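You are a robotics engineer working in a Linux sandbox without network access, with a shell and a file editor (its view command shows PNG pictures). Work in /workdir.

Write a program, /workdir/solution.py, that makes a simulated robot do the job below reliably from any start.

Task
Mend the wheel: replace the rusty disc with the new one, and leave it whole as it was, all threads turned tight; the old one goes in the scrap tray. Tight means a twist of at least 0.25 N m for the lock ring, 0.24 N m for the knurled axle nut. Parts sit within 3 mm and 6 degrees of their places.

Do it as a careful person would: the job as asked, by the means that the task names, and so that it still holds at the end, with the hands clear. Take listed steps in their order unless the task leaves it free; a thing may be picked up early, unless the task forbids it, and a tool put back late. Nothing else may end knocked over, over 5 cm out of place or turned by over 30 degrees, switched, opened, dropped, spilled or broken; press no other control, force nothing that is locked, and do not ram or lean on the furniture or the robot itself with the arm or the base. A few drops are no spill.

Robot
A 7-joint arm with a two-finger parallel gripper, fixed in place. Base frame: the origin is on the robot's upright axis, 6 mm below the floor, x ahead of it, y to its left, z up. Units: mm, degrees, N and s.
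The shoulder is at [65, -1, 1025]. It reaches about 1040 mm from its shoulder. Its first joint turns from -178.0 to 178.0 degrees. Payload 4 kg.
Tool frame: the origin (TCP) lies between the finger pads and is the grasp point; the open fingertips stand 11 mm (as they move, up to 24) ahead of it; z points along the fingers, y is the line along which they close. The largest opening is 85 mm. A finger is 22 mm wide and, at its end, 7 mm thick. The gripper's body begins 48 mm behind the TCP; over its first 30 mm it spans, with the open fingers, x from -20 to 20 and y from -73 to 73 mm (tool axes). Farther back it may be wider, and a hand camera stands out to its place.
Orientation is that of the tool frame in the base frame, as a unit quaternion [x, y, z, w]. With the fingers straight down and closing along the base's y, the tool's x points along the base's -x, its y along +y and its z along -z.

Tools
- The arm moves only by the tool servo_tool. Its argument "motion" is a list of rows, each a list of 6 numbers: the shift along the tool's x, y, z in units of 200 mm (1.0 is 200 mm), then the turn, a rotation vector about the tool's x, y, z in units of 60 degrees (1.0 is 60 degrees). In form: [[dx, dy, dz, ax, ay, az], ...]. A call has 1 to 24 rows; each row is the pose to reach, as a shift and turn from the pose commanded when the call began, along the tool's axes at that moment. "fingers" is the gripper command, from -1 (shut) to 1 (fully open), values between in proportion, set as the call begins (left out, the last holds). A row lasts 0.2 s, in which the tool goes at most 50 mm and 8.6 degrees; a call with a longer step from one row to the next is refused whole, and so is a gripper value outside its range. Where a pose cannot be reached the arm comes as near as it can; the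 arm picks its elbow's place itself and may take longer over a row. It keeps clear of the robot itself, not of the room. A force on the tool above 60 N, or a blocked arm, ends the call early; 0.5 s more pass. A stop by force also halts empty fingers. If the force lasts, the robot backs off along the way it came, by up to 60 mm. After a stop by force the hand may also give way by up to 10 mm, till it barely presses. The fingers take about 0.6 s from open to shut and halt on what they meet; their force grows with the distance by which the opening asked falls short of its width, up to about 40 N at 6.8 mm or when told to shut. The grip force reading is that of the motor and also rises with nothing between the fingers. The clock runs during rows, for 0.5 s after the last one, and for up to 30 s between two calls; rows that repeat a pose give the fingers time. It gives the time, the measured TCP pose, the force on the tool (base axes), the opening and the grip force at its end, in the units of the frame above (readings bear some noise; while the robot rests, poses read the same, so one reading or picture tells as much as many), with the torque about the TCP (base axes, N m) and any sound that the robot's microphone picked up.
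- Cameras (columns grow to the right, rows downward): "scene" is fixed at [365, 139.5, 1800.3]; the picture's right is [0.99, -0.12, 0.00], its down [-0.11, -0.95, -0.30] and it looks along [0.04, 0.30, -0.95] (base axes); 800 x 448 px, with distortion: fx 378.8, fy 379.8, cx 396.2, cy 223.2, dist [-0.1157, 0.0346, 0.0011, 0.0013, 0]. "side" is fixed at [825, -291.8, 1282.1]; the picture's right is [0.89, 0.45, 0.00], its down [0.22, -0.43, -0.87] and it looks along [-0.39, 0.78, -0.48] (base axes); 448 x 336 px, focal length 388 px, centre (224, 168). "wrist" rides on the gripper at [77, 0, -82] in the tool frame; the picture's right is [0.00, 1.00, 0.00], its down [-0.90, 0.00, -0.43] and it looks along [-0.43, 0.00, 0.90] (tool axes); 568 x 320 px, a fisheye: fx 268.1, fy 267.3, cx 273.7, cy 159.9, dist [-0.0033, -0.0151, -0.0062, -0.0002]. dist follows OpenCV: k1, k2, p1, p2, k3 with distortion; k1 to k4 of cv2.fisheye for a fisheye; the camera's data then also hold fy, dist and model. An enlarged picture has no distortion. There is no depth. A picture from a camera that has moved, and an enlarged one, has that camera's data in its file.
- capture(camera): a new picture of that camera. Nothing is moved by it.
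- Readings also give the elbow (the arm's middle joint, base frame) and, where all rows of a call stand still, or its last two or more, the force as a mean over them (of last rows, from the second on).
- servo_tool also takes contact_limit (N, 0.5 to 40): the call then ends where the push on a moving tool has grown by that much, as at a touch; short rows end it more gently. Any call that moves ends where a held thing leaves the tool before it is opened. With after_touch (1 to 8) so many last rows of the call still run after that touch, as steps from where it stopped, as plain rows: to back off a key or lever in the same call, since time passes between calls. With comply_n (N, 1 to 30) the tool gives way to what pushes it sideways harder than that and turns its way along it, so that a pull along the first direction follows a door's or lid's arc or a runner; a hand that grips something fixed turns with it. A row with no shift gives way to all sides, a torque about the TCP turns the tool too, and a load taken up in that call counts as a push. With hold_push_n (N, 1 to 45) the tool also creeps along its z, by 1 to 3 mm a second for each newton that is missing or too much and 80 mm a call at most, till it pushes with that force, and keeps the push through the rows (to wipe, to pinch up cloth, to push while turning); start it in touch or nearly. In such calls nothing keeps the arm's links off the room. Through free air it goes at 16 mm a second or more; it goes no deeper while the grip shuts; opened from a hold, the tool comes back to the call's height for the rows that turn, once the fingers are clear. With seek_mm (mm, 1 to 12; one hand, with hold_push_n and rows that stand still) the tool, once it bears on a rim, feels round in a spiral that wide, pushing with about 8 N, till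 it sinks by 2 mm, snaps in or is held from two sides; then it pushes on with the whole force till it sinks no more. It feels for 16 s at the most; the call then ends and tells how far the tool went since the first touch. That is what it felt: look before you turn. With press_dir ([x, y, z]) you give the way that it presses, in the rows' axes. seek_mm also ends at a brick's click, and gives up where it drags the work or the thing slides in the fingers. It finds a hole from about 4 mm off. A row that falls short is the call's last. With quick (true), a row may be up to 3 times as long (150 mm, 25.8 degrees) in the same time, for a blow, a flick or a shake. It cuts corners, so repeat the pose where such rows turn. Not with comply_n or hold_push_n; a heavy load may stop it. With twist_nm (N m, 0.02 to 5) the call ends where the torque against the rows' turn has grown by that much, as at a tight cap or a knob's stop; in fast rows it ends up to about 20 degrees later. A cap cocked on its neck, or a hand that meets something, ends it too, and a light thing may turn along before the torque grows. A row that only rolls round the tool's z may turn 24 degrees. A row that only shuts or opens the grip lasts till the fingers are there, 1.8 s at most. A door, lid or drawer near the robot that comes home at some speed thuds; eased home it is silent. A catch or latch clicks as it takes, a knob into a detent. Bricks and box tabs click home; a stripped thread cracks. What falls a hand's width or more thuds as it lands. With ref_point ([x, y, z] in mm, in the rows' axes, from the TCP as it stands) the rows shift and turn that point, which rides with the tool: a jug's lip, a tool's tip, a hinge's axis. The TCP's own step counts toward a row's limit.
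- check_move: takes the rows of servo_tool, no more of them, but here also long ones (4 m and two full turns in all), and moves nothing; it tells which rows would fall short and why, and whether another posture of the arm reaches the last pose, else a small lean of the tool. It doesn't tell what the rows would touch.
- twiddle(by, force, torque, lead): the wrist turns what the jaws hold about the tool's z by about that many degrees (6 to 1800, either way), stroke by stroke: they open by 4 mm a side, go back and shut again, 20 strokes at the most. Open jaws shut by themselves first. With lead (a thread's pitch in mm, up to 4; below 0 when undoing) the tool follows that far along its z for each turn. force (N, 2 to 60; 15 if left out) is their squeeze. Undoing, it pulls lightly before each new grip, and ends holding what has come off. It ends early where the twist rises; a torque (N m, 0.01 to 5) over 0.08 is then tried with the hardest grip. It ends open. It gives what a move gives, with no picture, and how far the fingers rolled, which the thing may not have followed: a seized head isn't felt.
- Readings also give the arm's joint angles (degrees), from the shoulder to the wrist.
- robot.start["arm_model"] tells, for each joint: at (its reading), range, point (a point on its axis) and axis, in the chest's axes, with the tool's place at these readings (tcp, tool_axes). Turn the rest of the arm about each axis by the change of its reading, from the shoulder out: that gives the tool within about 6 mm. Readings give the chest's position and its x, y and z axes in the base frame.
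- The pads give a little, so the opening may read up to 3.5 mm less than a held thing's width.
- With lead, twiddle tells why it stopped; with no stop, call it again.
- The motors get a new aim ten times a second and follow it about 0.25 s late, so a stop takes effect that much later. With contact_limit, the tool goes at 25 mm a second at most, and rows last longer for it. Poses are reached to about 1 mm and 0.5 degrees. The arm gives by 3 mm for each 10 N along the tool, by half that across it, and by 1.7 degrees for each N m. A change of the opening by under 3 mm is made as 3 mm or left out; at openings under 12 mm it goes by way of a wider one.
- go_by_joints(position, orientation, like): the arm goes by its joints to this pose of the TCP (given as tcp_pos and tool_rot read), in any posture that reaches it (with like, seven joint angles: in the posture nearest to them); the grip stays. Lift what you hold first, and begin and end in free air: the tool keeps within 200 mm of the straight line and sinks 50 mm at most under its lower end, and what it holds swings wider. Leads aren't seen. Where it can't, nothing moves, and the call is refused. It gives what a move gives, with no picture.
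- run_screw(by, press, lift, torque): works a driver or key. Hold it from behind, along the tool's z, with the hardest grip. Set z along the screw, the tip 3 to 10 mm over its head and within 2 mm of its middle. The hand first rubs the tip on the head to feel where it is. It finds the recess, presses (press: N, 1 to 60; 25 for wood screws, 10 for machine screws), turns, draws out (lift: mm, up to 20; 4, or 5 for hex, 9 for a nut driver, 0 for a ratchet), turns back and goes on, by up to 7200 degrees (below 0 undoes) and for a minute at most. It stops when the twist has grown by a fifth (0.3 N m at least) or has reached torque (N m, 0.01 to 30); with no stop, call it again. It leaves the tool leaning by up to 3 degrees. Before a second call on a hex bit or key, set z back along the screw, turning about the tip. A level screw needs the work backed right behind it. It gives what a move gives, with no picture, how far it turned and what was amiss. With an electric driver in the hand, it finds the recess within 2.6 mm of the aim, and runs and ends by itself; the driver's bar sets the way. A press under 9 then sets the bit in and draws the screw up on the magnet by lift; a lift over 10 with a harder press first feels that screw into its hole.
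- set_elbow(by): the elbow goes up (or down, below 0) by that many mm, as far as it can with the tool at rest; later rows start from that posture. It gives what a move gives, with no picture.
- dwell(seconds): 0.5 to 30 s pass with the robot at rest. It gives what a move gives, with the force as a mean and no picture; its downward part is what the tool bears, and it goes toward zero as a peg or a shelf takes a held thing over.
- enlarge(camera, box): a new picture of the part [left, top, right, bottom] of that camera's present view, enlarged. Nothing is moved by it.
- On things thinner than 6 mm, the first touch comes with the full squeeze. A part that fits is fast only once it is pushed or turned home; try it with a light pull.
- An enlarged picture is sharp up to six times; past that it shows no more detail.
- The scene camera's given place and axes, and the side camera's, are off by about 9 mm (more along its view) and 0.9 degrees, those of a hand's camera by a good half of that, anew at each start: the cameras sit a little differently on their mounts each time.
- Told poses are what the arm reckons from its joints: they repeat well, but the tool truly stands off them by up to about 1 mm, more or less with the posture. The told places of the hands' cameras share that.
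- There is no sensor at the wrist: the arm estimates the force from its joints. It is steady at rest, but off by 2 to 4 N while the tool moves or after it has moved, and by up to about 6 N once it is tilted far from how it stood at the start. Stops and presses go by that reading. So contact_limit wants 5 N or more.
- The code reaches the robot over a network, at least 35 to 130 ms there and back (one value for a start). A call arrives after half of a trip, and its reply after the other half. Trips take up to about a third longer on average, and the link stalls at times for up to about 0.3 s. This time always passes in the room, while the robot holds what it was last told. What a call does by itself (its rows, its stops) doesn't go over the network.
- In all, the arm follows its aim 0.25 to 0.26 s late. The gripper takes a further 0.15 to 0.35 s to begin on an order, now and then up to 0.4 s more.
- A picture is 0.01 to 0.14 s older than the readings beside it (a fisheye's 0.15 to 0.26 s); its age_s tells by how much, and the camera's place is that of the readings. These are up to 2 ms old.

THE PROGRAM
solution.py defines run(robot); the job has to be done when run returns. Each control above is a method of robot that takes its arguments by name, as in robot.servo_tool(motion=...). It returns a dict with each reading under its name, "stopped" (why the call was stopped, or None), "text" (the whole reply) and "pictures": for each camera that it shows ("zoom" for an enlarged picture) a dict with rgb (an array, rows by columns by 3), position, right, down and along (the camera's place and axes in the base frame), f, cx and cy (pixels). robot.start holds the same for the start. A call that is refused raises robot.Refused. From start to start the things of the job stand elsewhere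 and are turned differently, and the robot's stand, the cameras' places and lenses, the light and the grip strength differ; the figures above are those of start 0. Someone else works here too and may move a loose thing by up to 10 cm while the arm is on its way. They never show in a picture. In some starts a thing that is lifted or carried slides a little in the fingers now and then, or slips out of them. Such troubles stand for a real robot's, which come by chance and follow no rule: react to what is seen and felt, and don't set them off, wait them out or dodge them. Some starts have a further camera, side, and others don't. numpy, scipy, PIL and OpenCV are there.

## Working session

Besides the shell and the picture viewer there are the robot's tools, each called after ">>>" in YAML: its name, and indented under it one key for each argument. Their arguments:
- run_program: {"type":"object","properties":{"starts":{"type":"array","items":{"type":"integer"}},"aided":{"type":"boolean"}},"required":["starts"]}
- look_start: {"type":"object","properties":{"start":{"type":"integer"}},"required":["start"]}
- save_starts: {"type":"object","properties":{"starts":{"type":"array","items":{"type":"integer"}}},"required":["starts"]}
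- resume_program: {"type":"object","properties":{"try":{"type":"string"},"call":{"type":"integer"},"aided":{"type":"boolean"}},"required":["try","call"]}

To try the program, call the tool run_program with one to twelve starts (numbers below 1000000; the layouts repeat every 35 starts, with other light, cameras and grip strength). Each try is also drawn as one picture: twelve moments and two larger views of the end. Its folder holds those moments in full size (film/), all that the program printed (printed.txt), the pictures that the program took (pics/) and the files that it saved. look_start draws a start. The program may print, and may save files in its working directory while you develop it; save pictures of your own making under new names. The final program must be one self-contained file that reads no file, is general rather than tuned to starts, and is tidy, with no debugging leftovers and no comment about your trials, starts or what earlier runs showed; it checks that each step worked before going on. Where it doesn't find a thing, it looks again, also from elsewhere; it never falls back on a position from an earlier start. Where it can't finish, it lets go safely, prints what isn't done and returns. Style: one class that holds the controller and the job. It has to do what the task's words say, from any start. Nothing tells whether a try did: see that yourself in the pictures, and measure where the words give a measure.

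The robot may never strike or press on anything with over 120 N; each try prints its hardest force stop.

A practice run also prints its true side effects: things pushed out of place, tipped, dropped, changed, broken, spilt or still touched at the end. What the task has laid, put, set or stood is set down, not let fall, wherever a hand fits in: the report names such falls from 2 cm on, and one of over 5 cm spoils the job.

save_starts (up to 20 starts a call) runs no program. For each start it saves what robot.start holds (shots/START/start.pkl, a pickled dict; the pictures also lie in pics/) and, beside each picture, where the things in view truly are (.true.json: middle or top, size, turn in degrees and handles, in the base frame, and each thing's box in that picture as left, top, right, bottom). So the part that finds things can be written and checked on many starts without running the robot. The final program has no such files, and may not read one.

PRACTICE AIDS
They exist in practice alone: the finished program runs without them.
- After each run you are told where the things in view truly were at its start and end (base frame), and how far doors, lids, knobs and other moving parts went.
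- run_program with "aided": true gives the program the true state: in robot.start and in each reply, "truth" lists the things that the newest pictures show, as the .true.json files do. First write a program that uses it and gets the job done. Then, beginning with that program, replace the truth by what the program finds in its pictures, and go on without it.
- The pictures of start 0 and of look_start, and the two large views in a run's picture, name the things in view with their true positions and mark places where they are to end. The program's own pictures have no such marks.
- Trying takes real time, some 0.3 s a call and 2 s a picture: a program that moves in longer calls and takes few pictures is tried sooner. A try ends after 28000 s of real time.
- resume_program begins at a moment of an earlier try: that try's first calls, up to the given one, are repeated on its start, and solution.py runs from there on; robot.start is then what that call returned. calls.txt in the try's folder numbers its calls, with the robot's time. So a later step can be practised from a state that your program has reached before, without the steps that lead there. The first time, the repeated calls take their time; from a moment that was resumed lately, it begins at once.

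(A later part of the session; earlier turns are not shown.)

```bash
cd /workdir && sed -n 900,1340p solution.py; cat runs/033_start122/printed.txt
```

```text
        """A bare place on the table, in reach and near the part, with room for the fingers."""
        cells = self.table.cells
        margin = np.minimum(self.table.room - part.radius - 20, 685 - self.apart(cells, SHOULDER))
        for other in self.besides(part):
            margin = np.minimum(margin, self.apart(cells, other.origin) - other.radius
                                - max(part.radius + 20, 65))
        merit = (np.minimum(self.table.room, 130) + 10 * np.minimum(margin, 0)
                 - 0.3 * self.apart(cells, part.origin))
        if margin[merit.argmax()] < -20:
            raise self.Mishap(f"there is no room for the {part.name}")
        return cells[merit.argmax()].copy()

    def survey(self):
        """Finds the wheel, the tray, the new disc and the room on the table."""
        self.find_wheel()
        views = self.calibrate()
        for thing, spins in ((self.new_disc, 1), (self.tray, 9)):
            guesses = [guess for view in views for guess in self.scan(
                view, thing, self.wheel.origin, 480, 4, self.spins(thing, spins))
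                if self.apart(guess.origin, self.wheel.origin) > TYRE_RADIUS]
            thing.origin = max(guesses, key=lambda guess: guess.score, default=self.wheel).origin
            self.locate(thing)
        self.map_table(views)

    # ---------------------------------------------------------------- handling

    @staticmethod
    def span(part, axes):
        """A part's size between fingers that are held so."""
        return part.height if abs(part.axes[:, 2] @ axes[:, 1]) > 0.7 else part.width

    def grip(self, part):
        """Shuts the fingers on a part, which from then on rides with the tool."""
        self.servo([np.zeros(6)], fingers=-1.0)
        if not -4.5 < self.tool.opening - self.span(part, self.tool.axes) < 2:
            raise self.Mishap(f"the fingers missed the {part.name}")
        self.note_hold(part)

    def note_hold(self, part):
        self.held = part
        self.hold = Record(axes=self.tool.axes.T @ part.axes, width=self.tool.opening,
                           origin=(part.origin - self.tool.origin) @ self.tool.axes)

    def release(self):
        self.held = None
        self.set_opening(self.hold.width + 14)

    def upright_lean(self):
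        """The lean of the tool at which the held part stands upright, if there is one."""
        x, y, z = self.hold.axes[:, 2]
        return np.degrees(np.arctan2(x, -z)) if abs(y) < 0.7 else 0.0

    def look_at_held(self):
        """Looks how the held part sits between the fingers; returns whether it was made out."""
        part = self.held
        found = self.fit(self.look(self.middle(part), part.radius + 14), part, 6, 6, 25)
        self.note_hold(part)
        return found

    def clearance(self, point, axes, part):
        """The least gap between the hand, lowered to a pose, and everything other than a part."""
        camera, wrist = ((20, -30, -125), (100, 30, -65)), ((-45, -45, -HAND), (45, 45, -110))
        boxes = np.vstack([self.hand_boxes(part.width + 14), [camera, wrist]])
        lattice = self.grid((2, 2, 2), 1) / 4 + 0.5
        points = (boxes[:, :1] + lattice * (boxes[:, 1:] - boxes[:, :1])).reshape(-1, 3)
        points, gaps = points @ axes.T + point, []
        for thing in self.besides(part):
            x, y, z = ((points - thing.origin) @ thing.axes).T
            off = np.hypot(x, y)
            for inner, outer, _, high in thing.solids:
                aside = np.maximum(inner - off, off - outer)
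                gaps.append(np.maximum(np.where(aside > 1, aside, -np.inf), z - high).min())
        spine = point + np.array([[55, 0, -95], [0, 0, -100], [0, 0, -200], [0, 0, -HAND]]) @ axes.T
        behind = self.apart(self.table.tall[:, None], spine).min(initial=np.inf)
        return min(*gaps, behind / 3)

    def choose_pose(self, part, options):
        """Of the options (cost, TCP, yaw, lean), the one in reach that suits best."""
        best = None
        for cost, point, yaw, lean in sorted(options, key=lambda option: option[0]):
            if best and cost > best[0]:
                break
            axes, heading = self.attitude(yaw, lean), self.heading(point)
            turn = self.wrap(yaw - heading)
            above = np.r_[point[:2], max(point[2], self.clear_height(point, lean))]
            if abs(turn) < SWING and self.reachable(point, axes) and self.reachable(above, axes):
                squeeze = max(0, 25 - self.clearance(point, axes, part))
                cost += 0.02 * abs(turn) + 0.12 * squeeze ** 2
                if best is None or cost < best[0]:
                    best = cost, point, heading + turn, lean
        if best is None:
            part.lost = not self.held
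            raise self.Mishap(f"the place of the {part.name} is out of reach")
        return best[1:]

    def grip_point(self, part, axes, shift=0.0):
        """The TCP at which the fingers, held so and shifted across their width, take as much of
        a part as they can."""
        axis = part.axes[:, 2] * -np.sign(part.axes[:, 2] @ axes[:, 2])
        x, _, z = axis @ axes
        tip = self.fingertips(self.span(part, axes))
        if -z < 0.69:
            return self.middle(part) - axes @ [shift, 0, tip - 6]
        corner = np.clip(shift - 19 * x, -8, 8)
        height = part.grip_from + 2 + 11 * abs(x) + corner * x
        point = self.middle(part) + axis * (height - part.height / 2) - axes @ [corner, 0, tip]
        if self.apart(point, self.wheel.origin) < 25:
            point[2] = max(point[2], self.wheel.origin[2] + AXLE_TIP - PALM)
        return point

    def grip_options(self, part):
        """The ways to grip a part as it lies; the sooner it can stand upright, the cheaper."""
        level = abs(part.axes[2, 2]) > np.cos(np.radians(6))
        first = self.heading(part.origin) if level else self.bearing(part.axes[:, 2])
        at_wheel = self.apart(part.origin, self.wheel.origin) < TYRE_RADIUS + 35
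        for turn, lean in product(range(0, 360, 15), range(LEANS[0], LEANS[1] + 1, 5)):
            axes = self.attitude(first + turn, lean)
            x, y, z = part.axes[:, 2] @ axes
            upright = np.degrees(np.arctan2(x, -z))
            cost = 0.3 * abs(lean) + 25 * sum(np.trace(axes.T @ failed) > 2.7
                                              for failed in self.failed_grips)
            if abs(y) < 0.27 and (part.radius < 60 or abs(upright) < 46):
                cost += (30 * (abs(upright) > 6) + 0.2 * abs(upright) + 100 * abs(y)
                         + 0.5 * abs(upright - np.clip(upright, *LEANS)))
            elif abs(y) > 0.94 and part.radius < 60 and at_wheel:
                cost += 100
            else:
                continue
            for shift in range(-6, 7, 2):
                yield cost + shift ** 2 / 2, self.grip_point(part, axes, shift), first + turn, lean

    def look_again(self, part):
        """Fits a loose part afresh where it was."""
        view = self.look(self.middle(part), part.radius + 25)
        if not self.fit(view, part, 12, 10, part.steepest):
            part.lost = True
            raise self.Mishap(f"the {part.name} is not where it was")
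        if self.tilt(part) < 3:
            self.fit(view, part, 2)

    def pick_up(self, part):
        """Takes a part from where it lies."""
        self.set_opening(85)
        for _ in range(3):
            point, yaw, lean = self.choose_pose(part, self.grip_options(part))
            axes, before = self.attitude(yaw, lean), part.axes[:, 2]
            shift = point - self.grip_point(part, axes)
            self.travel(point, yaw, lean)
            self.failed_grips.append(axes)
            self.look_again(part)
            if part.axes[:, 2] @ before > 0.995:
                break
        self.set_opening(self.span(part, axes) + 12)
        point = self.grip_point(part, axes) + shift
        self.move(np.r_[point[:2], self.aim.origin[2]])
        if self.feel(point + UP * 24, step=5):
            self.look_again(part)
            point = self.grip_point(part, axes) + shift
            self.move(np.r_[point[:2], self.aim.origin[2]])
            if not self.feel(point, step=3):
                self.move(self.aim.origin + UP)
        if self.aim.origin[2] > point[2] + 8 - part.grip_from:
            raise self.Mishap(f"the fingers met something on their way to the {part.name}")
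        self.grip(part)
        if not self.move(self.aim.origin + UP * 15, step=3, contact_limit=14):
            self.release()
            raise self.Mishap(f"the {part.name} is stuck")
        self.rise()
        self.failed_grips = []

    def set_down(self, part, spot):
        """Lowers the held part at a spot, as upright as can be, lets go and looks at it."""
        upright, heading, options = self.upright_lean(), self.heading(spot), []
        middle = self.hold.origin + self.hold.axes[:, 2] * part.height / 2
        for turn, more in product(range(-150, 151, 15), range(-15, 31, 3)):
            lean = np.clip(upright + more, *LEANS)
            point = spot + UP * part.height / 2 - self.attitude(heading + turn, lean) @ middle
            options.append((3 * abs(more), point, heading + turn, lean))
        point, yaw, lean = self.choose_pose(part, options)
        self.travel(point, yaw, lean)
        if self.feel(np.r_[point[:2], self.aim.origin[2] + spot[2] + 12 - self.underside(part)], 5):
            self.feel(point - UP * 4, step=1.5)
        gap = self.underside(part) - spot[2]
        if gap > 11:
            return False
        self.move(self.aim.origin + UP * 0.7)
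        self.release()
        part.origin = part.origin - UP * max(gap, 0)
        self.move(self.aim.origin + UP * 45, step=25)
        self.look_again(part)
        return True

    def park(self, part):
        """Stands the held part on the table; one that is left on its side is taken again."""
        for _ in range(4):
            spot = self.free_spot(part)
            if not self.set_down(part, spot):
                self.table.room[self.apart(self.table.cells, spot) < 70] = 0
            elif self.tilt(part) < 10:
                return
            else:
                self.pick_up(part)
        raise self.Mishap(f"the {part.name} could not be stood on the table")

    # ---------------------------------------------------------------- work on the axle

    def look_at_wheel(self):
        """Fits the wheel afresh, from where the hand is; returns the view."""
        view = self.look(self.wheel.origin + UP * 80, 80)
        if not self.fit_wheel(view, self.wheel.origin):
            self.wheel.lost = True
            raise self.Mishap("the wheel is not where it was")
        return view

    def measure(self, part, doubt):
        """Looks at the wheel, and at the level of a part on it, known to within the doubt."""
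        view = self.look_at_wheel()
        if part.radius < 60:
            view = self.look(self.middle(part), part.radius + 10 + doubt, settle=False)
        if not self.fit(view, part, doubt) or self.apart(part.origin, self.wheel.origin) > 2.5:
            part.lost = True
            raise self.Mishap(f"the {part.name} was not seen on the axle")
        part.level = part.origin[2] - self.wheel.origin[2]
        self.place_stack()

    def axle_grip(self, part):
        return self.grip_point(part, self.attitude(0))

    def grip_on_axle(self, part, turn):
        """Grips a part on the axle, centred on what the camera sees, with the wrist so turned."""
        yaw = self.heading(self.wheel.origin) + turn
        if np.linalg.norm(self.aim.origin - self.axle_grip(part)) > 8:
            self.set_opening(85)
            self.travel(self.wheel.origin, yaw)
            self.measure(part, 6)
            self.set_opening(part.width + 14)
            self.move(self.wheel.origin + UP * (AXLE_TIP + 25))
            if not self.feel(self.axle_grip(part) + UP * 2, step=5):
                raise self.Mishap(f"the fingers met something on their way to the {part.name}")
        else:
            self.roll(yaw - self.aim.yaw)
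        self.measure(part, 2.5)
        self.move(self.axle_grip(part), yaw, 0.0, step=3)
        self.grip(part)

    def take_off(self, part):
        """Undoes the top part of the stack, if it is threaded, and lifts it off the axle."""
        lead = part.pitch * 2 * SWING / 360
        for _ in range(14):
            self.grip_on_axle(part, -SWING if part.pitch else 0)
            if part.pitch:
                self.roll(2 * SWING, rise=lead)
            part.level += lead
            if part.level > part.seat + part.thread - 1:
                here = self.aim.origin
                if self.move(here + UP * 7, step=1, contact_limit=TOUCH if part.pitch else 14):
                    self.stack.remove(part)
                    self.rise()
                    return
                self.move(here)
            self.release()
        raise self.Mishap(f"the {part.name} does not come off")

    def wriggle(self, twist):
        """Eases the held part over an edge: a light push, in small circles and twists."""
        aim, phase = self.aim, np.linspace(0, np.pi, 21)[1:]
        circles = 1.2 * np.sin(phase) * np.exp(5j * phase)
        self.follow(np.r_[aim.origin, aim.yaw, aim.lean] + np.c_[
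            circles.real, circles.imag, -1.5 - phase / 2, twist * np.sin(2 * phase), 0 * phase])

    def put_on(self, part):
        """Lowers the held part over the axle, to its seat or to the start of its thread."""
        wheel, disc = self.wheel, part.radius > 60
        if -self.hold.axes[2, 2] < np.cos(np.radians(7)):
            self.park(part)
            self.pick_up(part)
        yaw = self.heading(wheel.origin) - 45 * disc
        if disc:
            spin = self.bearing(part.axes[:, 0]) + yaw - self.aim.yaw
            yaw += self.wrap(self.bearing(wheel.axes[:, 0]) - spin, 60)
        hover = UP * (AXLE_TIP + 12)
        self.travel(wheel.origin + hover + self.attitude(yaw)
                    @ (([-70, 70, 0] if disc else [-25, 0, 0]) - self.hold.origin), yaw)
        if not self.look_at_held() or -self.hold.axes[2, 2] < np.cos(np.radians(12)):
            self.park(part)
            raise self.Mishap(f"the {part.name} did not sit well in the fingers")
        self.look_at_wheel()
        if disc:
            yaw += self.wrap(self.bearing(wheel.axes[:, 0]) - self.bearing(part.axes[:, 0]), 60)
        lean = self.upright_lean()
        centred = wheel.origin - self.attitude(yaw, lean) @ self.hold.origin
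        self.move(centred + hover, yaw, lean, step=20)
        entry = part.seat + part.thread
        lowest = max(entry - 3, wheel.origin[2] + AXLE_TIP - PALM - centred[2])
        self.feel(centred + UP * (lowest + 9), step=3)
        for wriggles_left in (2, 1, 0):
            self.feel(centred + UP * lowest, step=1.5)
            if part.origin[2] - wheel.origin[2] < max(entry + 2.5, lowest + 1.5):
                break
            if not wriggles_left:
                raise self.Mishap(f"the {part.name} did not go down the axle")
            self.wriggle(3.0 * disc)
        self.release()
        self.stack.append(part)
        part.level = entry
        if disc:
            self.move(wheel.origin + UP * 160, lean=0.0, step=25)
        else:
            self.move(self.axle_grip(part), lean=0.0)
        self.measure(part, 3)
        if part.level > entry + 1.5:
            raise self.Mishap(f"the {part.name} has not gone home")

    def nip_up(self, part):
        """Gives a part on its seat the last twist, in small steps. Returns whether it is tight:
        it bore a firm twist, or it was felt to resist and seen to stay behind the fingers."""
        self.grip_on_axle(part, 0)
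        idle, felt = np.mean(self.idle_twists), [0.0]
        while part.level < part.seat + 2 and len(felt) <= 13 and min(felt[-2:]) < FIRM:
            self.roll(-part.period / 8)
            felt.append(self.reading["wrist_torque"][2] - idle)
        unhindered = self.bearing(part.axes[:, 0])
        self.release()
        self.measure(part, 2.5)
        lag = self.wrap(self.bearing(part.axes[:, 0]) - unhindered, part.period)
        tight = min(felt[-2:]) >= FIRM or (max(felt) > TIGHT and abs(lag) > 4)
        if tight:
            print(f"The {part.name} is tight: it bore {max(felt):.2f} N m.")
        return tight

    def tighten(self, part):
        """Screws a part down, stroke by stroke, till it is tight on its seat."""
        lead = part.pitch * 2 * SWING / 360
        for _ in range(24):
            self.grip_on_axle(part, SWING)
            left = part.level - part.seat
            if left > lead + 0.9:
                free = self.roll(-2 * SWING, rise=-lead, twist_nm=SNUG)
            else:
                free = all(self.roll(-0.6 * SWING, rise=-0.3 * min(lead, max(left, 0)), step=4.5,
                                     twist_nm=SNUG) for _ in range(3))
            part.level = max(part.seat, part.origin[2] - self.wheel.origin[2])
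            self.release()
            if (left < 1 or not free) and self.nip_up(part):
                return
        self.take_off(part)
        raise self.Mishap(f"the {part.name} did not get tight")

    # ---------------------------------------------------------------- the job

    def back_off(self):
        """Gets the hand clear; a part that is still on the axle is left there."""
        self.adopt_pose()
        if self.held in self.stack:
            self.release()
        elif not self.held:
            self.set_opening(self.tool.opening + 14)
        if self.wheel.origin is not None:
            self.rise()

    def insist(self, step, *arguments):
        """Does a step, afresh after each mishap; whatever was lost is looked for first."""
        for attempt in range(1, ATTEMPTS + 1):
            try:
                if attempt > 1:
                    self.back_off()
                for thing in self.things:
                    if thing.lost and self.table:
                        self.locate(thing)
                return step(*arguments)
            except (self.Mishap, self.robot.Refused) as mishap:
                if attempt == ATTEMPTS:
                    raise
                print(f"Trying again: {mishap}.")

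    def fetch(self, part):
        if part in self.stack:
            self.take_off(part)
        elif not self.held:
            self.pick_up(part)

    def remove(self, part):
        self.fetch(part)
        self.park(part)

    def scrap(self, disc):
        self.fetch(disc)
        self.set_down(disc, self.tray.origin + UP * 4)
        self.locate(self.tray)
        x, y, z = (disc.origin - self.tray.origin) @ self.tray.axes
        if max(abs(x), abs(y)) > 25 or z > 10 or self.tilt(disc) > 6:
            raise self.Mishap(f"the {disc.name} is not in the tray")

    def refit(self, part):
        if part not in self.stack or part.level > part.seat + part.thread + 1.5:
            self.fetch(part)
            self.put_on(part)
        if part.pitch:
            self.tighten(part)

    def withdraw(self):
        """Puts down whatever is held, at worst right where the hand is, and takes the hand away."""
        for last_resort in (False, False, True):
            with suppress(self.Mishap, self.robot.Refused):
                self.back_off()
                if self.held and last_resort:
                    self.feel(np.r_[self.aim.origin[:2], self.wheel.origin[2]])
                    self.release()
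                elif self.held:
                    self.park(self.held)
                if self.table:
                    self.rise()
                    self.travel(self.aim.origin + UP * 50, self.aim.yaw)
                return

    def mend(self):
        """Does the whole job, or says what is left of it."""
        steps = [("find the wheel, the new disc and the tray", self.survey),
                 ("take off the axle nut", self.remove, self.nut),
                 ("take off the spacer", self.remove, self.spacer),
                 ("take off the lock ring", self.remove, self.ring),
                 ("lay the rusty disc in the scrap tray", self.scrap, self.old_disc),
                 ("fit the new disc", self.refit, self.new_disc),
                 ("screw the lock ring tight", self.refit, self.ring),
                 ("put the spacer back", self.refit, self.spacer),
                 ("screw the axle nut tight", self.refit, self.nut)]
        try:
            while steps:
                self.insist(*steps[0][1:])
                del steps[0]
            print("The wheel is mended.")
        except (self.Mishap, self.robot.Refused, LookupError, ValueError) as reason:
            print(f"Stopped: {reason}. Not done: {'; '.join(step[0] for step in steps)}.")
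        self.withdraw()


def run(robot):
    WheelMender(robot).mend()
The lock ring is tight: it bore 0.72 N m.
The axle nut is tight: it bore 0.63 N m.
The wheel is mended.
```

>>> run_program:
  starts: [105,107,109,111,113,115,117,119,121,123,125,127]

```text
start 105: the program ran to its end; ended at 937 s after 537 calls; force stops 0; side effects: none; picture: runs/034_start105/film.png
truly, at the start (base frame, mm): rear scooter wheel middle [436.0, 535.0, 818.0], turned -58.0 degrees; new disc middle [261.0, 804.0, 752.0], turned 123.0 degrees; axle spacer middle [436.0, 535.0, 851.0], turned -58.0 degrees; lock ring middle [436.0, 535.0, 832.0], turned 171.0 degrees; knurled axle nut middle [436.0, 535.0, 870.0], turned 46.0 degrees; rusty disc middle [436.0, 535.0, 819.0], turned -58.0 degrees; scrap tray top [640.0, 230.0, 750.0], turned -67.0 degrees
truly, at the end (base frame, mm): rear scooter wheel middle [436.0, 535.0, 818.0], turned -58.0 degrees; new disc middle [437.0, 535.0, 819.0], turned 63.0 degrees; axle spacer middle [436.0, 534.0, 851.0], turned -65.0 degrees; lock ring middle [436.0, 535.0, 831.0], turned -135.0 degrees; knurled axle nut middle [436.0, 535.0, 870.0], turned -113.0 degrees; rusty disc middle [640.0, 230.0, 756.0], turned -91.0 degrees; scrap tray top [640.0, 230.0, 750.0], turned -67.0 degrees; leaflet middle [734.0, 718.0, 879.0], turned -41.0 degrees; scrap tray middle [640.0, 230.0, 760.0], turned -67.0 degrees
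Trying again: the axle nut slipped out of the fingers.
Trying again: the lock ring is not where it was.
The lock ring is tight: it bore 0.67 N m.
The axle nut is tight: it bore 0.72 N m.
The wheel is mended.

start 107: the program ran to its end; ended at 846 s after 518 calls; force stops 0; side effects: none; picture: runs/034_start107/film.png
truly, at the start (base frame, mm): rear scooter wheel middle [468.0, 485.0, 804.0], turned -54.0 degrees; new disc middle [221.0, 653.0, 739.0], turned -10.0 degrees; axle spacer middle [468.0, 485.0, 838.0], turned -54.0 degrees; lock ring middle [468.0, 485.0, 818.0], turned -54.0 degrees; knurled axle nut middle [468.0, 485.0, 857.0], turned 71.0 degrees; rusty disc middle [468.0, 485.0, 806.0], turned -54.0 degrees; scrap tray top [781.0, 201.0, 737.0], turned -42.0 degrees
truly, at the end (base frame, mm): rear scooter wheel middle [468.0, 485.0, 804.0], turned -54.0 degrees; new disc middle [468.0, 485.0, 806.0], turned -56.0 degrees; axle spacer middle [467.0, 484.0, 838.0], turned -57.0 degrees; lock ring middle [468.0, 485.0, 818.0], turned -21.0 degrees; knurled axle nut middle [468.0, 485.0, 856.0], turned 39.0 degrees; rusty disc middle [782.0, 202.0, 743.0], turned -88.0 degrees; scrap tray top [781.0, 201.0, 737.0], turned -42.0 degrees; leaflet middle [735.0, 703.0, 866.0], turned -50.0 degrees
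Trying again: the lock ring is not where it was.
The lock ring is tight: it bore 0.67 N m.
The axle nut is tight: it bore 0.58 N m.
The wheel is mended.

start 109: the program ran to its end; ended at 813 s after 497 calls; force stops 0; side effects: none; picture: runs/034_start109/film.png
truly, at the start (base frame, mm): rear scooter wheel middle [495.0, 353.0, 814.0], turned -35.0 degrees; new disc middle [227.0, 513.0, 749.0], turned -126.0 degrees; axle spacer middle [495.0, 353.0, 847.0], turned -35.0 degrees; lock ring middle [495.0, 353.0, 828.0], turned 47.0 degrees; knurled axle nut middle [495.0, 353.0, 869.0], turned -79.0 degrees; rusty disc middle [495.0, 353.0, 815.0], turned -35.0 degrees; scrap tray top [705.0, 72.0, 746.0], turned -54.0 degrees; scrap tray middle [705.0, 72.0, 756.0], turned -54.0 degrees
truly, at the end (base frame, mm): rear scooter wheel middle [494.0, 352.0, 814.0], turned -35.0 degrees; new disc middle [494.0, 351.0, 815.0], turned 145.0 degrees; axle spacer middle [494.0, 351.0, 847.0], turned -40.0 degrees; lock ring middle [494.0, 352.0, 827.0], turned 112.0 degrees; knurled axle nut middle [494.0, 352.0, 866.0], turned -31.0 degrees; rusty disc middle [706.0, 73.0, 753.0], turned -67.0 degrees; scrap tray top [705.0, 72.0, 746.0], turned -54.0 degrees; leaflet middle [740.0, 566.0, 875.0], turned -41.0 degrees; scrap tray middle [705.0, 72.0, 756.0], turned -54.0 degrees
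Trying again: the spacer slipped out of the fingers.
The lock ring is tight: it bore 0.91 N m.
The axle nut is tight: it bore 0.55 N m.
The wheel is mended.

start 111: the program ran to its end; ended at 792 s after 476 calls; force stops 0; side effects: none; picture: runs/034_start111/film.png
truly, at the start (base frame, mm): rear scooter wheel middle [359.0, -468.0, 816.0], turned -125.0 degrees; new disc middle [683.0, -250.0, 751.0], turned 35.0 degrees; axle spacer middle [359.0, -468.0, 850.0], turned -125.0 degrees; lock ring middle [359.0, -468.0, 830.0], turned -125.0 degrees; knurled axle nut middle [359.0, -468.0, 871.0], turned -152.0 degrees; rusty disc middle [359.0, -468.0, 818.0], turned -125.0 degrees; scrap tray top [146.0, -749.0, 749.0], turned -100.0 degrees
truly, at the end (base frame, mm): rear scooter wheel middle [359.0, -468.0, 816.0], turned -125.0 degrees; new disc middle [359.0, -468.0, 818.0], turned -65.0 degrees; axle spacer middle [359.0, -468.0, 850.0], turned -126.0 degrees; lock ring middle [359.0, -468.0, 830.0], turned -69.0 degrees; knurled axle nut middle [359.0, -468.0, 868.0], turned -123.0 degrees; rusty disc middle [150.0, -746.0, 755.0], turned -151.0 degrees; scrap tray top [146.0, -749.0, 749.0], turned -100.0 degrees; leaflet middle [531.0, -732.0, 877.0], turned -136.0 degrees; scrap tray middle [146.0, -749.0, 759.0], turned -100.0 degrees
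The lock ring is tight: it bore 0.63 N m.
The axle nut is tight: it bore 0.63 N m.
The wheel is mended.

start 113: the program ran to its end; ended at 783 s after 482 calls; force stops 0; side effects: none; picture: runs/034_start113/film.png
truly, at the start (base frame, mm): rear scooter wheel middle [506.0, 481.0, 820.0], turned -27.0 degrees; new disc middle [210.0, 646.0, 755.0], turned 49.0 degrees; axle spacer middle [506.0, 481.0, 854.0], turned -27.0 degrees; lock ring middle [506.0, 481.0, 834.0], turned -27.0 degrees; knurled axle nut middle [506.0, 481.0, 875.0], turned 114.0 degrees; rusty disc middle [506.0, 481.0, 822.0], turned -27.0 degrees; scrap tray top [724.0, 232.0, 753.0], turned -20.0 degrees
truly, at the end (base frame, mm): rear scooter wheel middle [506.0, 481.0, 820.0], turned -27.0 degrees; new disc middle [506.0, 481.0, 822.0], turned -29.0 degrees; axle spacer middle [506.0, 481.0, 854.0], turned -30.0 degrees; lock ring middle [506.0, 481.0, 834.0], turned -128.0 degrees; knurled axle nut middle [506.0, 481.0, 872.0], turned 126.0 degrees; rusty disc middle [724.0, 231.0, 759.0], turned -55.0 degrees; scrap tray top [724.0, 232.0, 753.0], turned -20.0 degrees; leaflet middle [657.0, 745.0, 882.0], turned -39.0 degrees; scrap tray middle [724.0, 232.0, 763.0], turned -20.0 degrees
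The lock ring is tight: it bore 0.60 N m.
The axle nut is tight: it bore 0.62 N m.
The wheel is mended.

start 115: the program ran to its end; ended at 794 s after 469 calls; force stops 0; side effects: none; picture: runs/034_start115/film.png
truly, at the start (base frame, mm): rear scooter wheel middle [567.0, 287.0, 809.0], turned -74.0 degrees; new disc middle [435.0, 556.0, 744.0], turned 129.0 degrees; axle spacer middle [567.0, 287.0, 843.0], turned -74.0 degrees; lock ring middle [567.0, 287.0, 823.0], turned -74.0 degrees; knurled axle nut middle [567.0, 287.0, 862.0], turned -94.0 degrees; rusty disc middle [567.0, 287.0, 811.0], turned -74.0 degrees; scrap tray top [760.0, -36.0, 742.0], turned -73.0 degrees
truly, at the end (base frame, mm): rear scooter wheel middle [567.0, 287.0, 809.0], turned -74.0 degrees; new disc middle [567.0, 287.0, 811.0], turned 45.0 degrees; axle spacer middle [567.0, 287.0, 843.0], turned -74.0 degrees; lock ring middle [567.0, 287.0, 823.0], turned -28.0 degrees; knurled axle nut middle [567.0, 287.0, 861.0], turned -91.0 degrees; rusty disc middle [761.0, -35.0, 748.0], turned -106.0 degrees; scrap tray top [760.0, -36.0, 742.0], turned -73.0 degrees; leaflet middle [895.0, 411.0, 870.0], turned -60.0 degrees; scrap tray middle [760.0, -36.0, 752.0], turned -73.0 degrees
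The lock ring is tight: it bore 0.74 N m.
The axle nut is tight: it bore 0.60 N m.
The wheel is mended.

start 117: the program ran to its end; ended at 782 s after 463 calls; force stops 0; side effects: none; picture: runs/034_start117/film.png
truly, at the start (base frame, mm): rear scooter wheel middle [402.0, 522.0, 814.0], turned -30.0 degrees; new disc middle [185.0, 701.0, 749.0], turned -149.0 degrees; axle spacer middle [402.0, 522.0, 848.0], turned -30.0 degrees; lock ring middle [402.0, 522.0, 828.0], turned -179.0 degrees; knurled axle nut middle [402.0, 522.0, 869.0], turned -160.0 degrees; rusty disc middle [402.0, 522.0, 816.0], turned -30.0 degrees; scrap tray top [667.0, 347.0, 747.0], turned -27.0 degrees; scrap tray middle [667.0, 347.0, 757.0], turned -27.0 degrees
truly, at the end (base frame, mm): rear scooter wheel middle [402.0, 522.0, 814.0], turned -30.0 degrees; new disc middle [402.0, 522.0, 816.0], turned 150.0 degrees; axle spacer middle [401.0, 522.0, 848.0], turned -35.0 degrees; lock ring middle [402.0, 522.0, 828.0], turned -77.0 degrees; knurled axle nut middle [402.0, 522.0, 866.0], turned -133.0 degrees; rusty disc middle [668.0, 347.0, 753.0], turned -57.0 degrees; scrap tray top [667.0, 347.0, 747.0], turned -27.0 degrees; leaflet middle [603.0, 759.0, 875.0], turned -35.0 degrees; scrap tray middle [667.0, 347.0, 757.0], turned -27.0 degrees
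The lock ring is tight: it bore 0.74 N m.
The axle nut is tight: it bore 0.63 N m.
The wheel is mended.

start 119: the program ran to its end; ended at 745 s after 475 calls; force stops 0; side effects: none; picture: runs/034_start119/film.png
truly, at the start (base frame, mm): rear scooter wheel middle [529.0, 388.0, 817.0], turned -48.0 degrees; new disc middle [317.0, 596.0, 752.0], turned 69.0 degrees; axle spacer middle [529.0, 388.0, 851.0], turned -48.0 degrees; lock ring middle [529.0, 388.0, 831.0], turned -48.0 degrees; knurled axle nut middle [529.0, 388.0, 871.0], turned 37.0 degrees; rusty disc middle [529.0, 388.0, 819.0], turned -48.0 degrees; scrap tray top [720.0, 184.0, 750.0], turned -50.0 degrees; scrap tray middle [720.0, 184.0, 760.0], turned -50.0 degrees
truly, at the end (base frame, mm): rear scooter wheel middle [529.0, 388.0, 817.0], turned -48.0 degrees; new disc middle [529.0, 388.0, 819.0], turned 12.0 degrees; axle spacer middle [528.0, 387.0, 851.0], turned -34.0 degrees; lock ring middle [529.0, 388.0, 831.0], turned 16.0 degrees; knurled axle nut middle [529.0, 388.0, 869.0], turned 39.0 degrees; rusty disc middle [721.0, 184.0, 756.0], turned -72.0 degrees; scrap tray top [720.0, 184.0, 750.0], turned -50.0 degrees; scrap tray middle [720.0, 184.0, 760.0], turned -50.0 degrees; leaflet middle [825.0, 590.0, 878.0], turned -40.0 degrees
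The lock ring is tight: it bore 0.78 N m.
The axle nut is tight: it bore 0.60 N m.
The wheel is mended.

start 121: the program ran to its end; ended at 771 s after 465 calls; force stops 0; side effects: none; picture: runs/034_start121/film.png
truly, at the start (base frame, mm): rear scooter wheel middle [653.0, 197.0, 815.0], turned -80.0 degrees; new disc middle [499.0, 489.0, 750.0], turned 33.0 degrees; axle spacer middle [653.0, 197.0, 849.0], turned -80.0 degrees; lock ring middle [653.0, 197.0, 829.0], turned -80.0 degrees; knurled axle nut middle [653.0, 197.0, 870.0], turned -159.0 degrees; rusty disc middle [653.0, 197.0, 817.0], turned -80.0 degrees; scrap tray top [700.0, -131.0, 748.0], turned -92.0 degrees; scrap tray middle [700.0, -131.0, 758.0], turned -92.0 degrees
truly, at the end (base frame, mm): rear scooter wheel middle [653.0, 196.0, 815.0], turned -80.0 degrees; new disc middle [653.0, 196.0, 817.0], turned -20.0 degrees; axle spacer middle [653.0, 196.0, 849.0], turned -77.0 degrees; lock ring middle [653.0, 196.0, 829.0], turned -71.0 degrees; knurled axle nut middle [653.0, 196.0, 867.0], turned -124.0 degrees; rusty disc middle [701.0, -132.0, 754.0], turned -110.0 degrees; scrap tray top [700.0, -131.0, 748.0], turned -92.0 degrees; leaflet middle [949.0, 229.0, 877.0], turned -73.0 degrees; scrap tray middle [700.0, -131.0, 758.0], turned -92.0 degrees
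The lock ring is tight: it bore 0.71 N m.
The axle nut is tight: it bore 0.78 N m.
The wheel is mended.

start 123: the program ran to its end; ended at 761 s after 461 calls; force stops 0; side effects: none; picture: runs/034_start123/film.png
truly, at the start (base frame, mm): rear scooter wheel middle [471.0, 301.0, 807.0], turned -85.0 degrees; new disc middle [266.0, 646.0, 742.0], turned -25.0 degrees; axle spacer middle [471.0, 301.0, 841.0], turned -85.0 degrees; lock ring middle [471.0, 301.0, 821.0], turned 109.0 degrees; knurled axle nut middle [471.0, 301.0, 862.0], turned 161.0 degrees; rusty disc middle [471.0, 301.0, 809.0], turned -86.0 degrees; scrap tray top [665.0, -11.0, 740.0], turned -52.0 degrees; scrap tray middle [665.0, -11.0, 750.0], turned -52.0 degrees
truly, at the end (base frame, mm): rear scooter wheel middle [471.0, 301.0, 807.0], turned -85.0 degrees; new disc middle [471.0, 301.0, 809.0], turned -83.0 degrees; axle spacer middle [471.0, 301.0, 841.0], turned -86.0 degrees; lock ring middle [471.0, 301.0, 821.0], turned -152.0 degrees; knurled axle nut middle [471.0, 301.0, 859.0], turned -156.0 degrees; rusty disc middle [666.0, -10.0, 746.0], turned -123.0 degrees; scrap tray top [665.0, -11.0, 740.0], turned -52.0 degrees; leaflet middle [731.0, 535.0, 868.0], turned -66.0 degrees; scrap tray middle [665.0, -11.0, 750.0], turned -52.0 degrees
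The lock ring is tight: it bore 0.79 N m.
The axle nut is tight: it bore 0.49 N m.
The wheel is mended.

start 125: the program ran to its end; ended at 818 s after 518 calls; force stops 0; side effects: none; picture: runs/034_start125/film.png
truly, at the start (base frame, mm): rear scooter wheel middle [415.0, 472.0, 817.0], turned -46.0 degrees; new disc middle [231.0, 727.0, 752.0], turned 141.0 degrees; axle spacer middle [415.0, 472.0, 851.0], turned -46.0 degrees; lock ring middle [415.0, 472.0, 831.0], turned 30.0 degrees; knurled axle nut middle [415.0, 472.0, 869.0], turned -46.0 degrees; rusty disc middle [415.0, 472.0, 819.0], turned -49.0 degrees; scrap tray top [677.0, 246.0, 750.0], turned -55.0 degrees
truly, at the end (base frame, mm): rear scooter wheel middle [416.0, 472.0, 817.0], turned -46.0 degrees; new disc middle [416.0, 472.0, 819.0], turned 74.0 degrees; axle spacer middle [416.0, 472.0, 851.0], turned -48.0 degrees; lock ring middle [416.0, 472.0, 831.0], turned -58.0 degrees; knurled axle nut middle [416.0, 472.0, 869.0], turned -77.0 degrees; rusty disc middle [678.0, 245.0, 756.0], turned -80.0 degrees; scrap tray top [677.0, 246.0, 750.0], turned -55.0 degrees; leaflet middle [709.0, 728.0, 878.0], turned -37.0 degrees; scrap tray middle [677.0, 246.0, 760.0], turned -55.0 degrees
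The lock ring is tight: it bore 0.64 N m.
The axle nut is tight: it bore 0.50 N m.
The wheel is mended.

start 127: the program ran to its end; ended at 805 s after 513 calls; force stops 0; side effects: none; picture: runs/034_start127/film.png
truly, at the start (base frame, mm): rear scooter wheel middle [383.0, 434.0, 813.0], turned -50.0 degrees; new disc middle [180.0, 763.0, 747.0], turned 43.0 degrees; axle spacer middle [383.0, 434.0, 846.0], turned -50.0 degrees; lock ring middle [383.0, 434.0, 826.0], turned -50.0 degrees; knurled axle nut middle [383.0, 434.0, 865.0], turned 117.0 degrees; rusty disc middle [383.0, 434.0, 814.0], turned -50.0 degrees; scrap tray top [621.0, 257.0, 745.0], turned -43.0 degrees
truly, at the end (base frame, mm): rear scooter wheel middle [383.0, 434.0, 813.0], turned -50.0 degrees; new disc middle [383.0, 434.0, 814.0], turned -49.0 degrees; axle spacer middle [383.0, 434.0, 846.0], turned -51.0 degrees; lock ring middle [383.0, 434.0, 826.0], turned 118.0 degrees; knurled axle nut middle [383.0, 434.0, 865.0], turned 99.0 degrees; rusty disc middle [622.0, 257.0, 751.0], turned -78.0 degrees; scrap tray top [621.0, 257.0, 745.0], turned -43.0 degrees; leaflet middle [594.0, 672.0, 874.0], turned -47.0 degrees; scrap tray middle [621.0, 257.0, 755.0], turned -43.0 degrees
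The lock ring is tight: it bore 0.65 N m.
The axle nut is tight: it bore 0.58 N m.
The wheel is mended.
```

View /workdir/runs/034_start105/film.png

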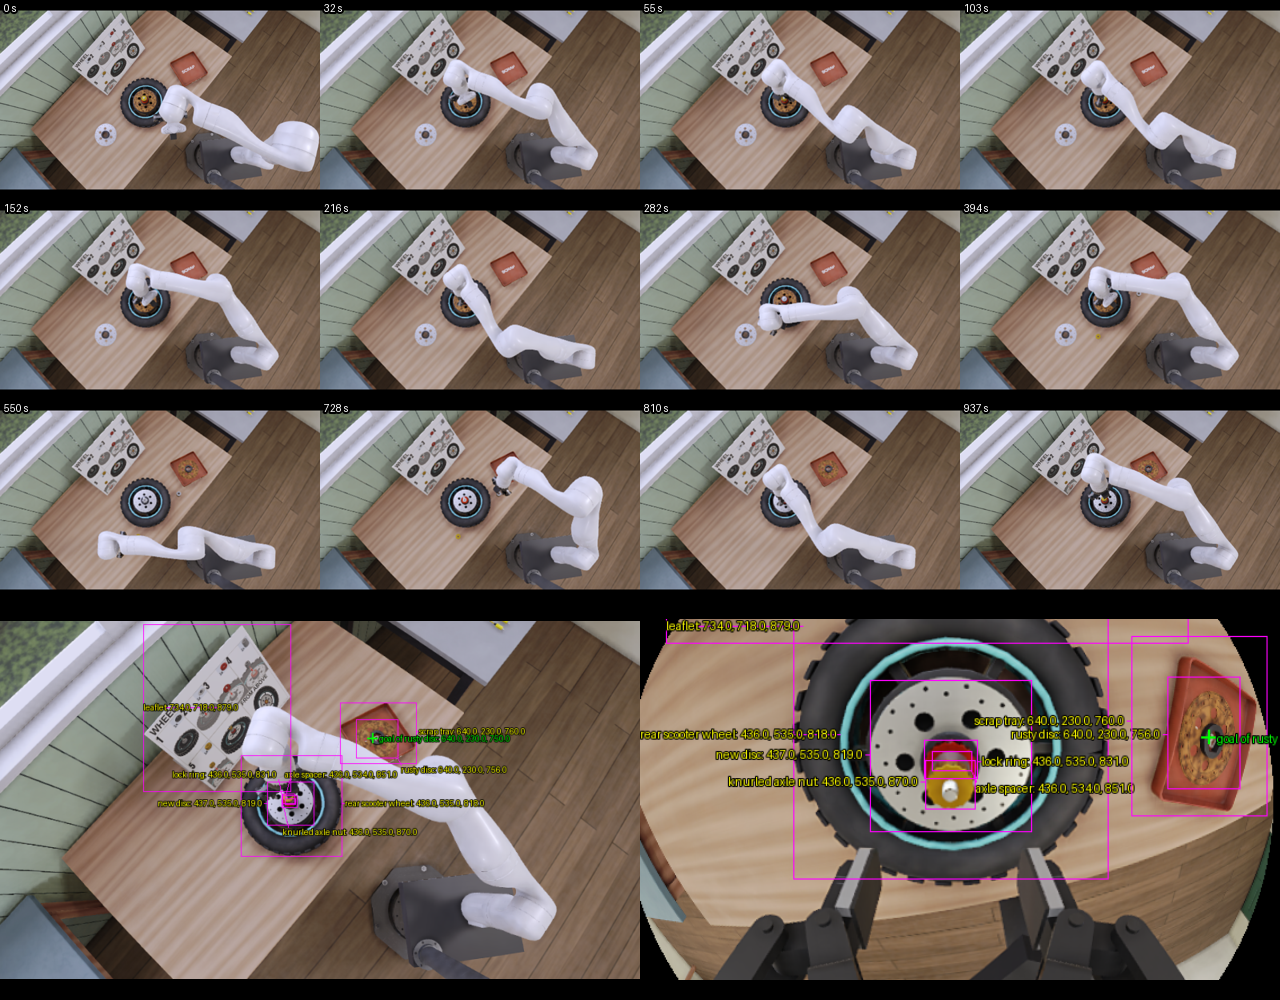

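View /workdir/runs/034_start109/film.png

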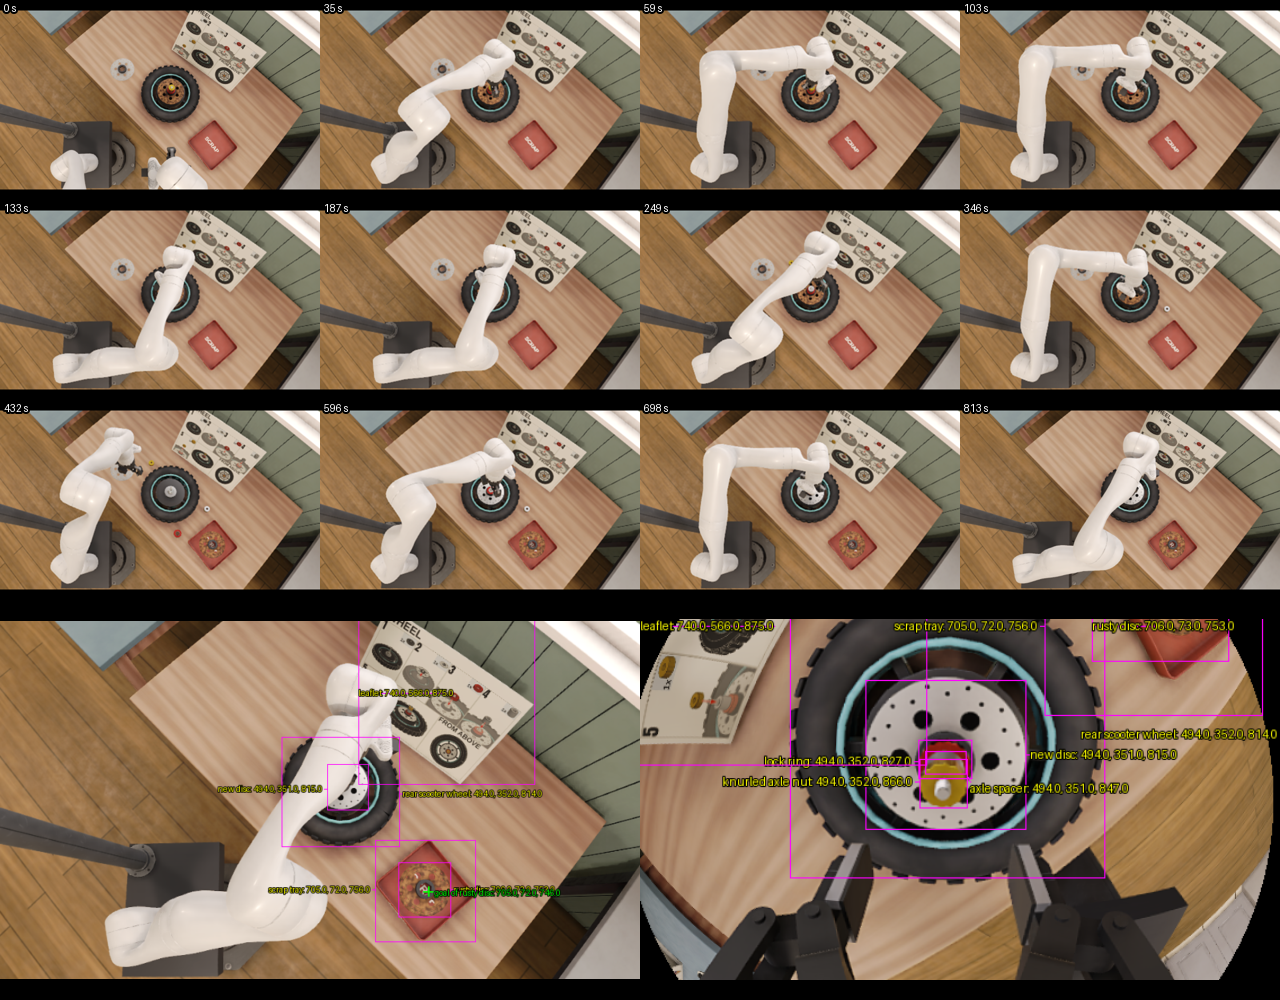

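```bash
cd /workdir && cmp solution.py final_v1.py && echo same && for d in runs/033_* runs/034_*; do echo "$d: $(grep -h 'Trying\|Stopped' $d/printed.txt | tr '\n' ' ')"; done; grep -h "lock ring is tight" runs/03[34]_*/printed.txt | sort | sed -n '1p;$p'; grep -h "axle nut is tight" runs/03[34]_*/printed.txt | sort | sed -n '1p;$p'; grep -c "mended" runs/03[34]_*/printed.txt | grep -c ':1'; grep -n "truth\|open(\|np.load\|pickle" solution.py
```

```text
same
runs/033_start108: 
runs/033_start110: 
runs/033_start112: Trying again: the lock ring slipped out of the fingers. Trying again: the axle nut is not where it was. 
runs/033_start114: Trying again: the axle nut slipped out of the fingers. Trying again: the lock ring slipped out of the fingers. 
runs/033_start116: Trying again: the rusty disc slipped out of the fingers. Trying again: the spacer slipped out of the fingers. 
runs/033_start118: Trying again: the spacer is not where it was. 
runs/033_start120: Trying again: the lock ring is not where it was. 
runs/033_start122: 
runs/033_start124: 
runs/033_start126: 
runs/033_start128: Trying again: the rusty disc slipped out of the fingers. Trying again: the spacer did not go down the axle. Trying again: the axle nut is not where it was. 
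runs/033_start130: 
runs/034_start105: Trying again: the axle nut slipped out of the fingers. Trying again: the lock ring is not where it was. 
runs/034_start107: Trying again: the lock ring is not where it was. 
runs/034_start109: Trying again: the spacer slipped out of the fingers. 
runs/034_start111: 
runs/034_start113: 
runs/034_start115: 
runs/034_start117: 
runs/034_start119: 
runs/034_start121: 
runs/034_start123: 
runs/034_start125: 
runs/034_start127: 
The lock ring is tight: it bore 0.58 N m.
The lock ring is tight: it bore 0.91 N m.
The axle nut is tight: it bore 0.49 N m.
The axle nut is tight: it bore 0.78 N m.
24
```

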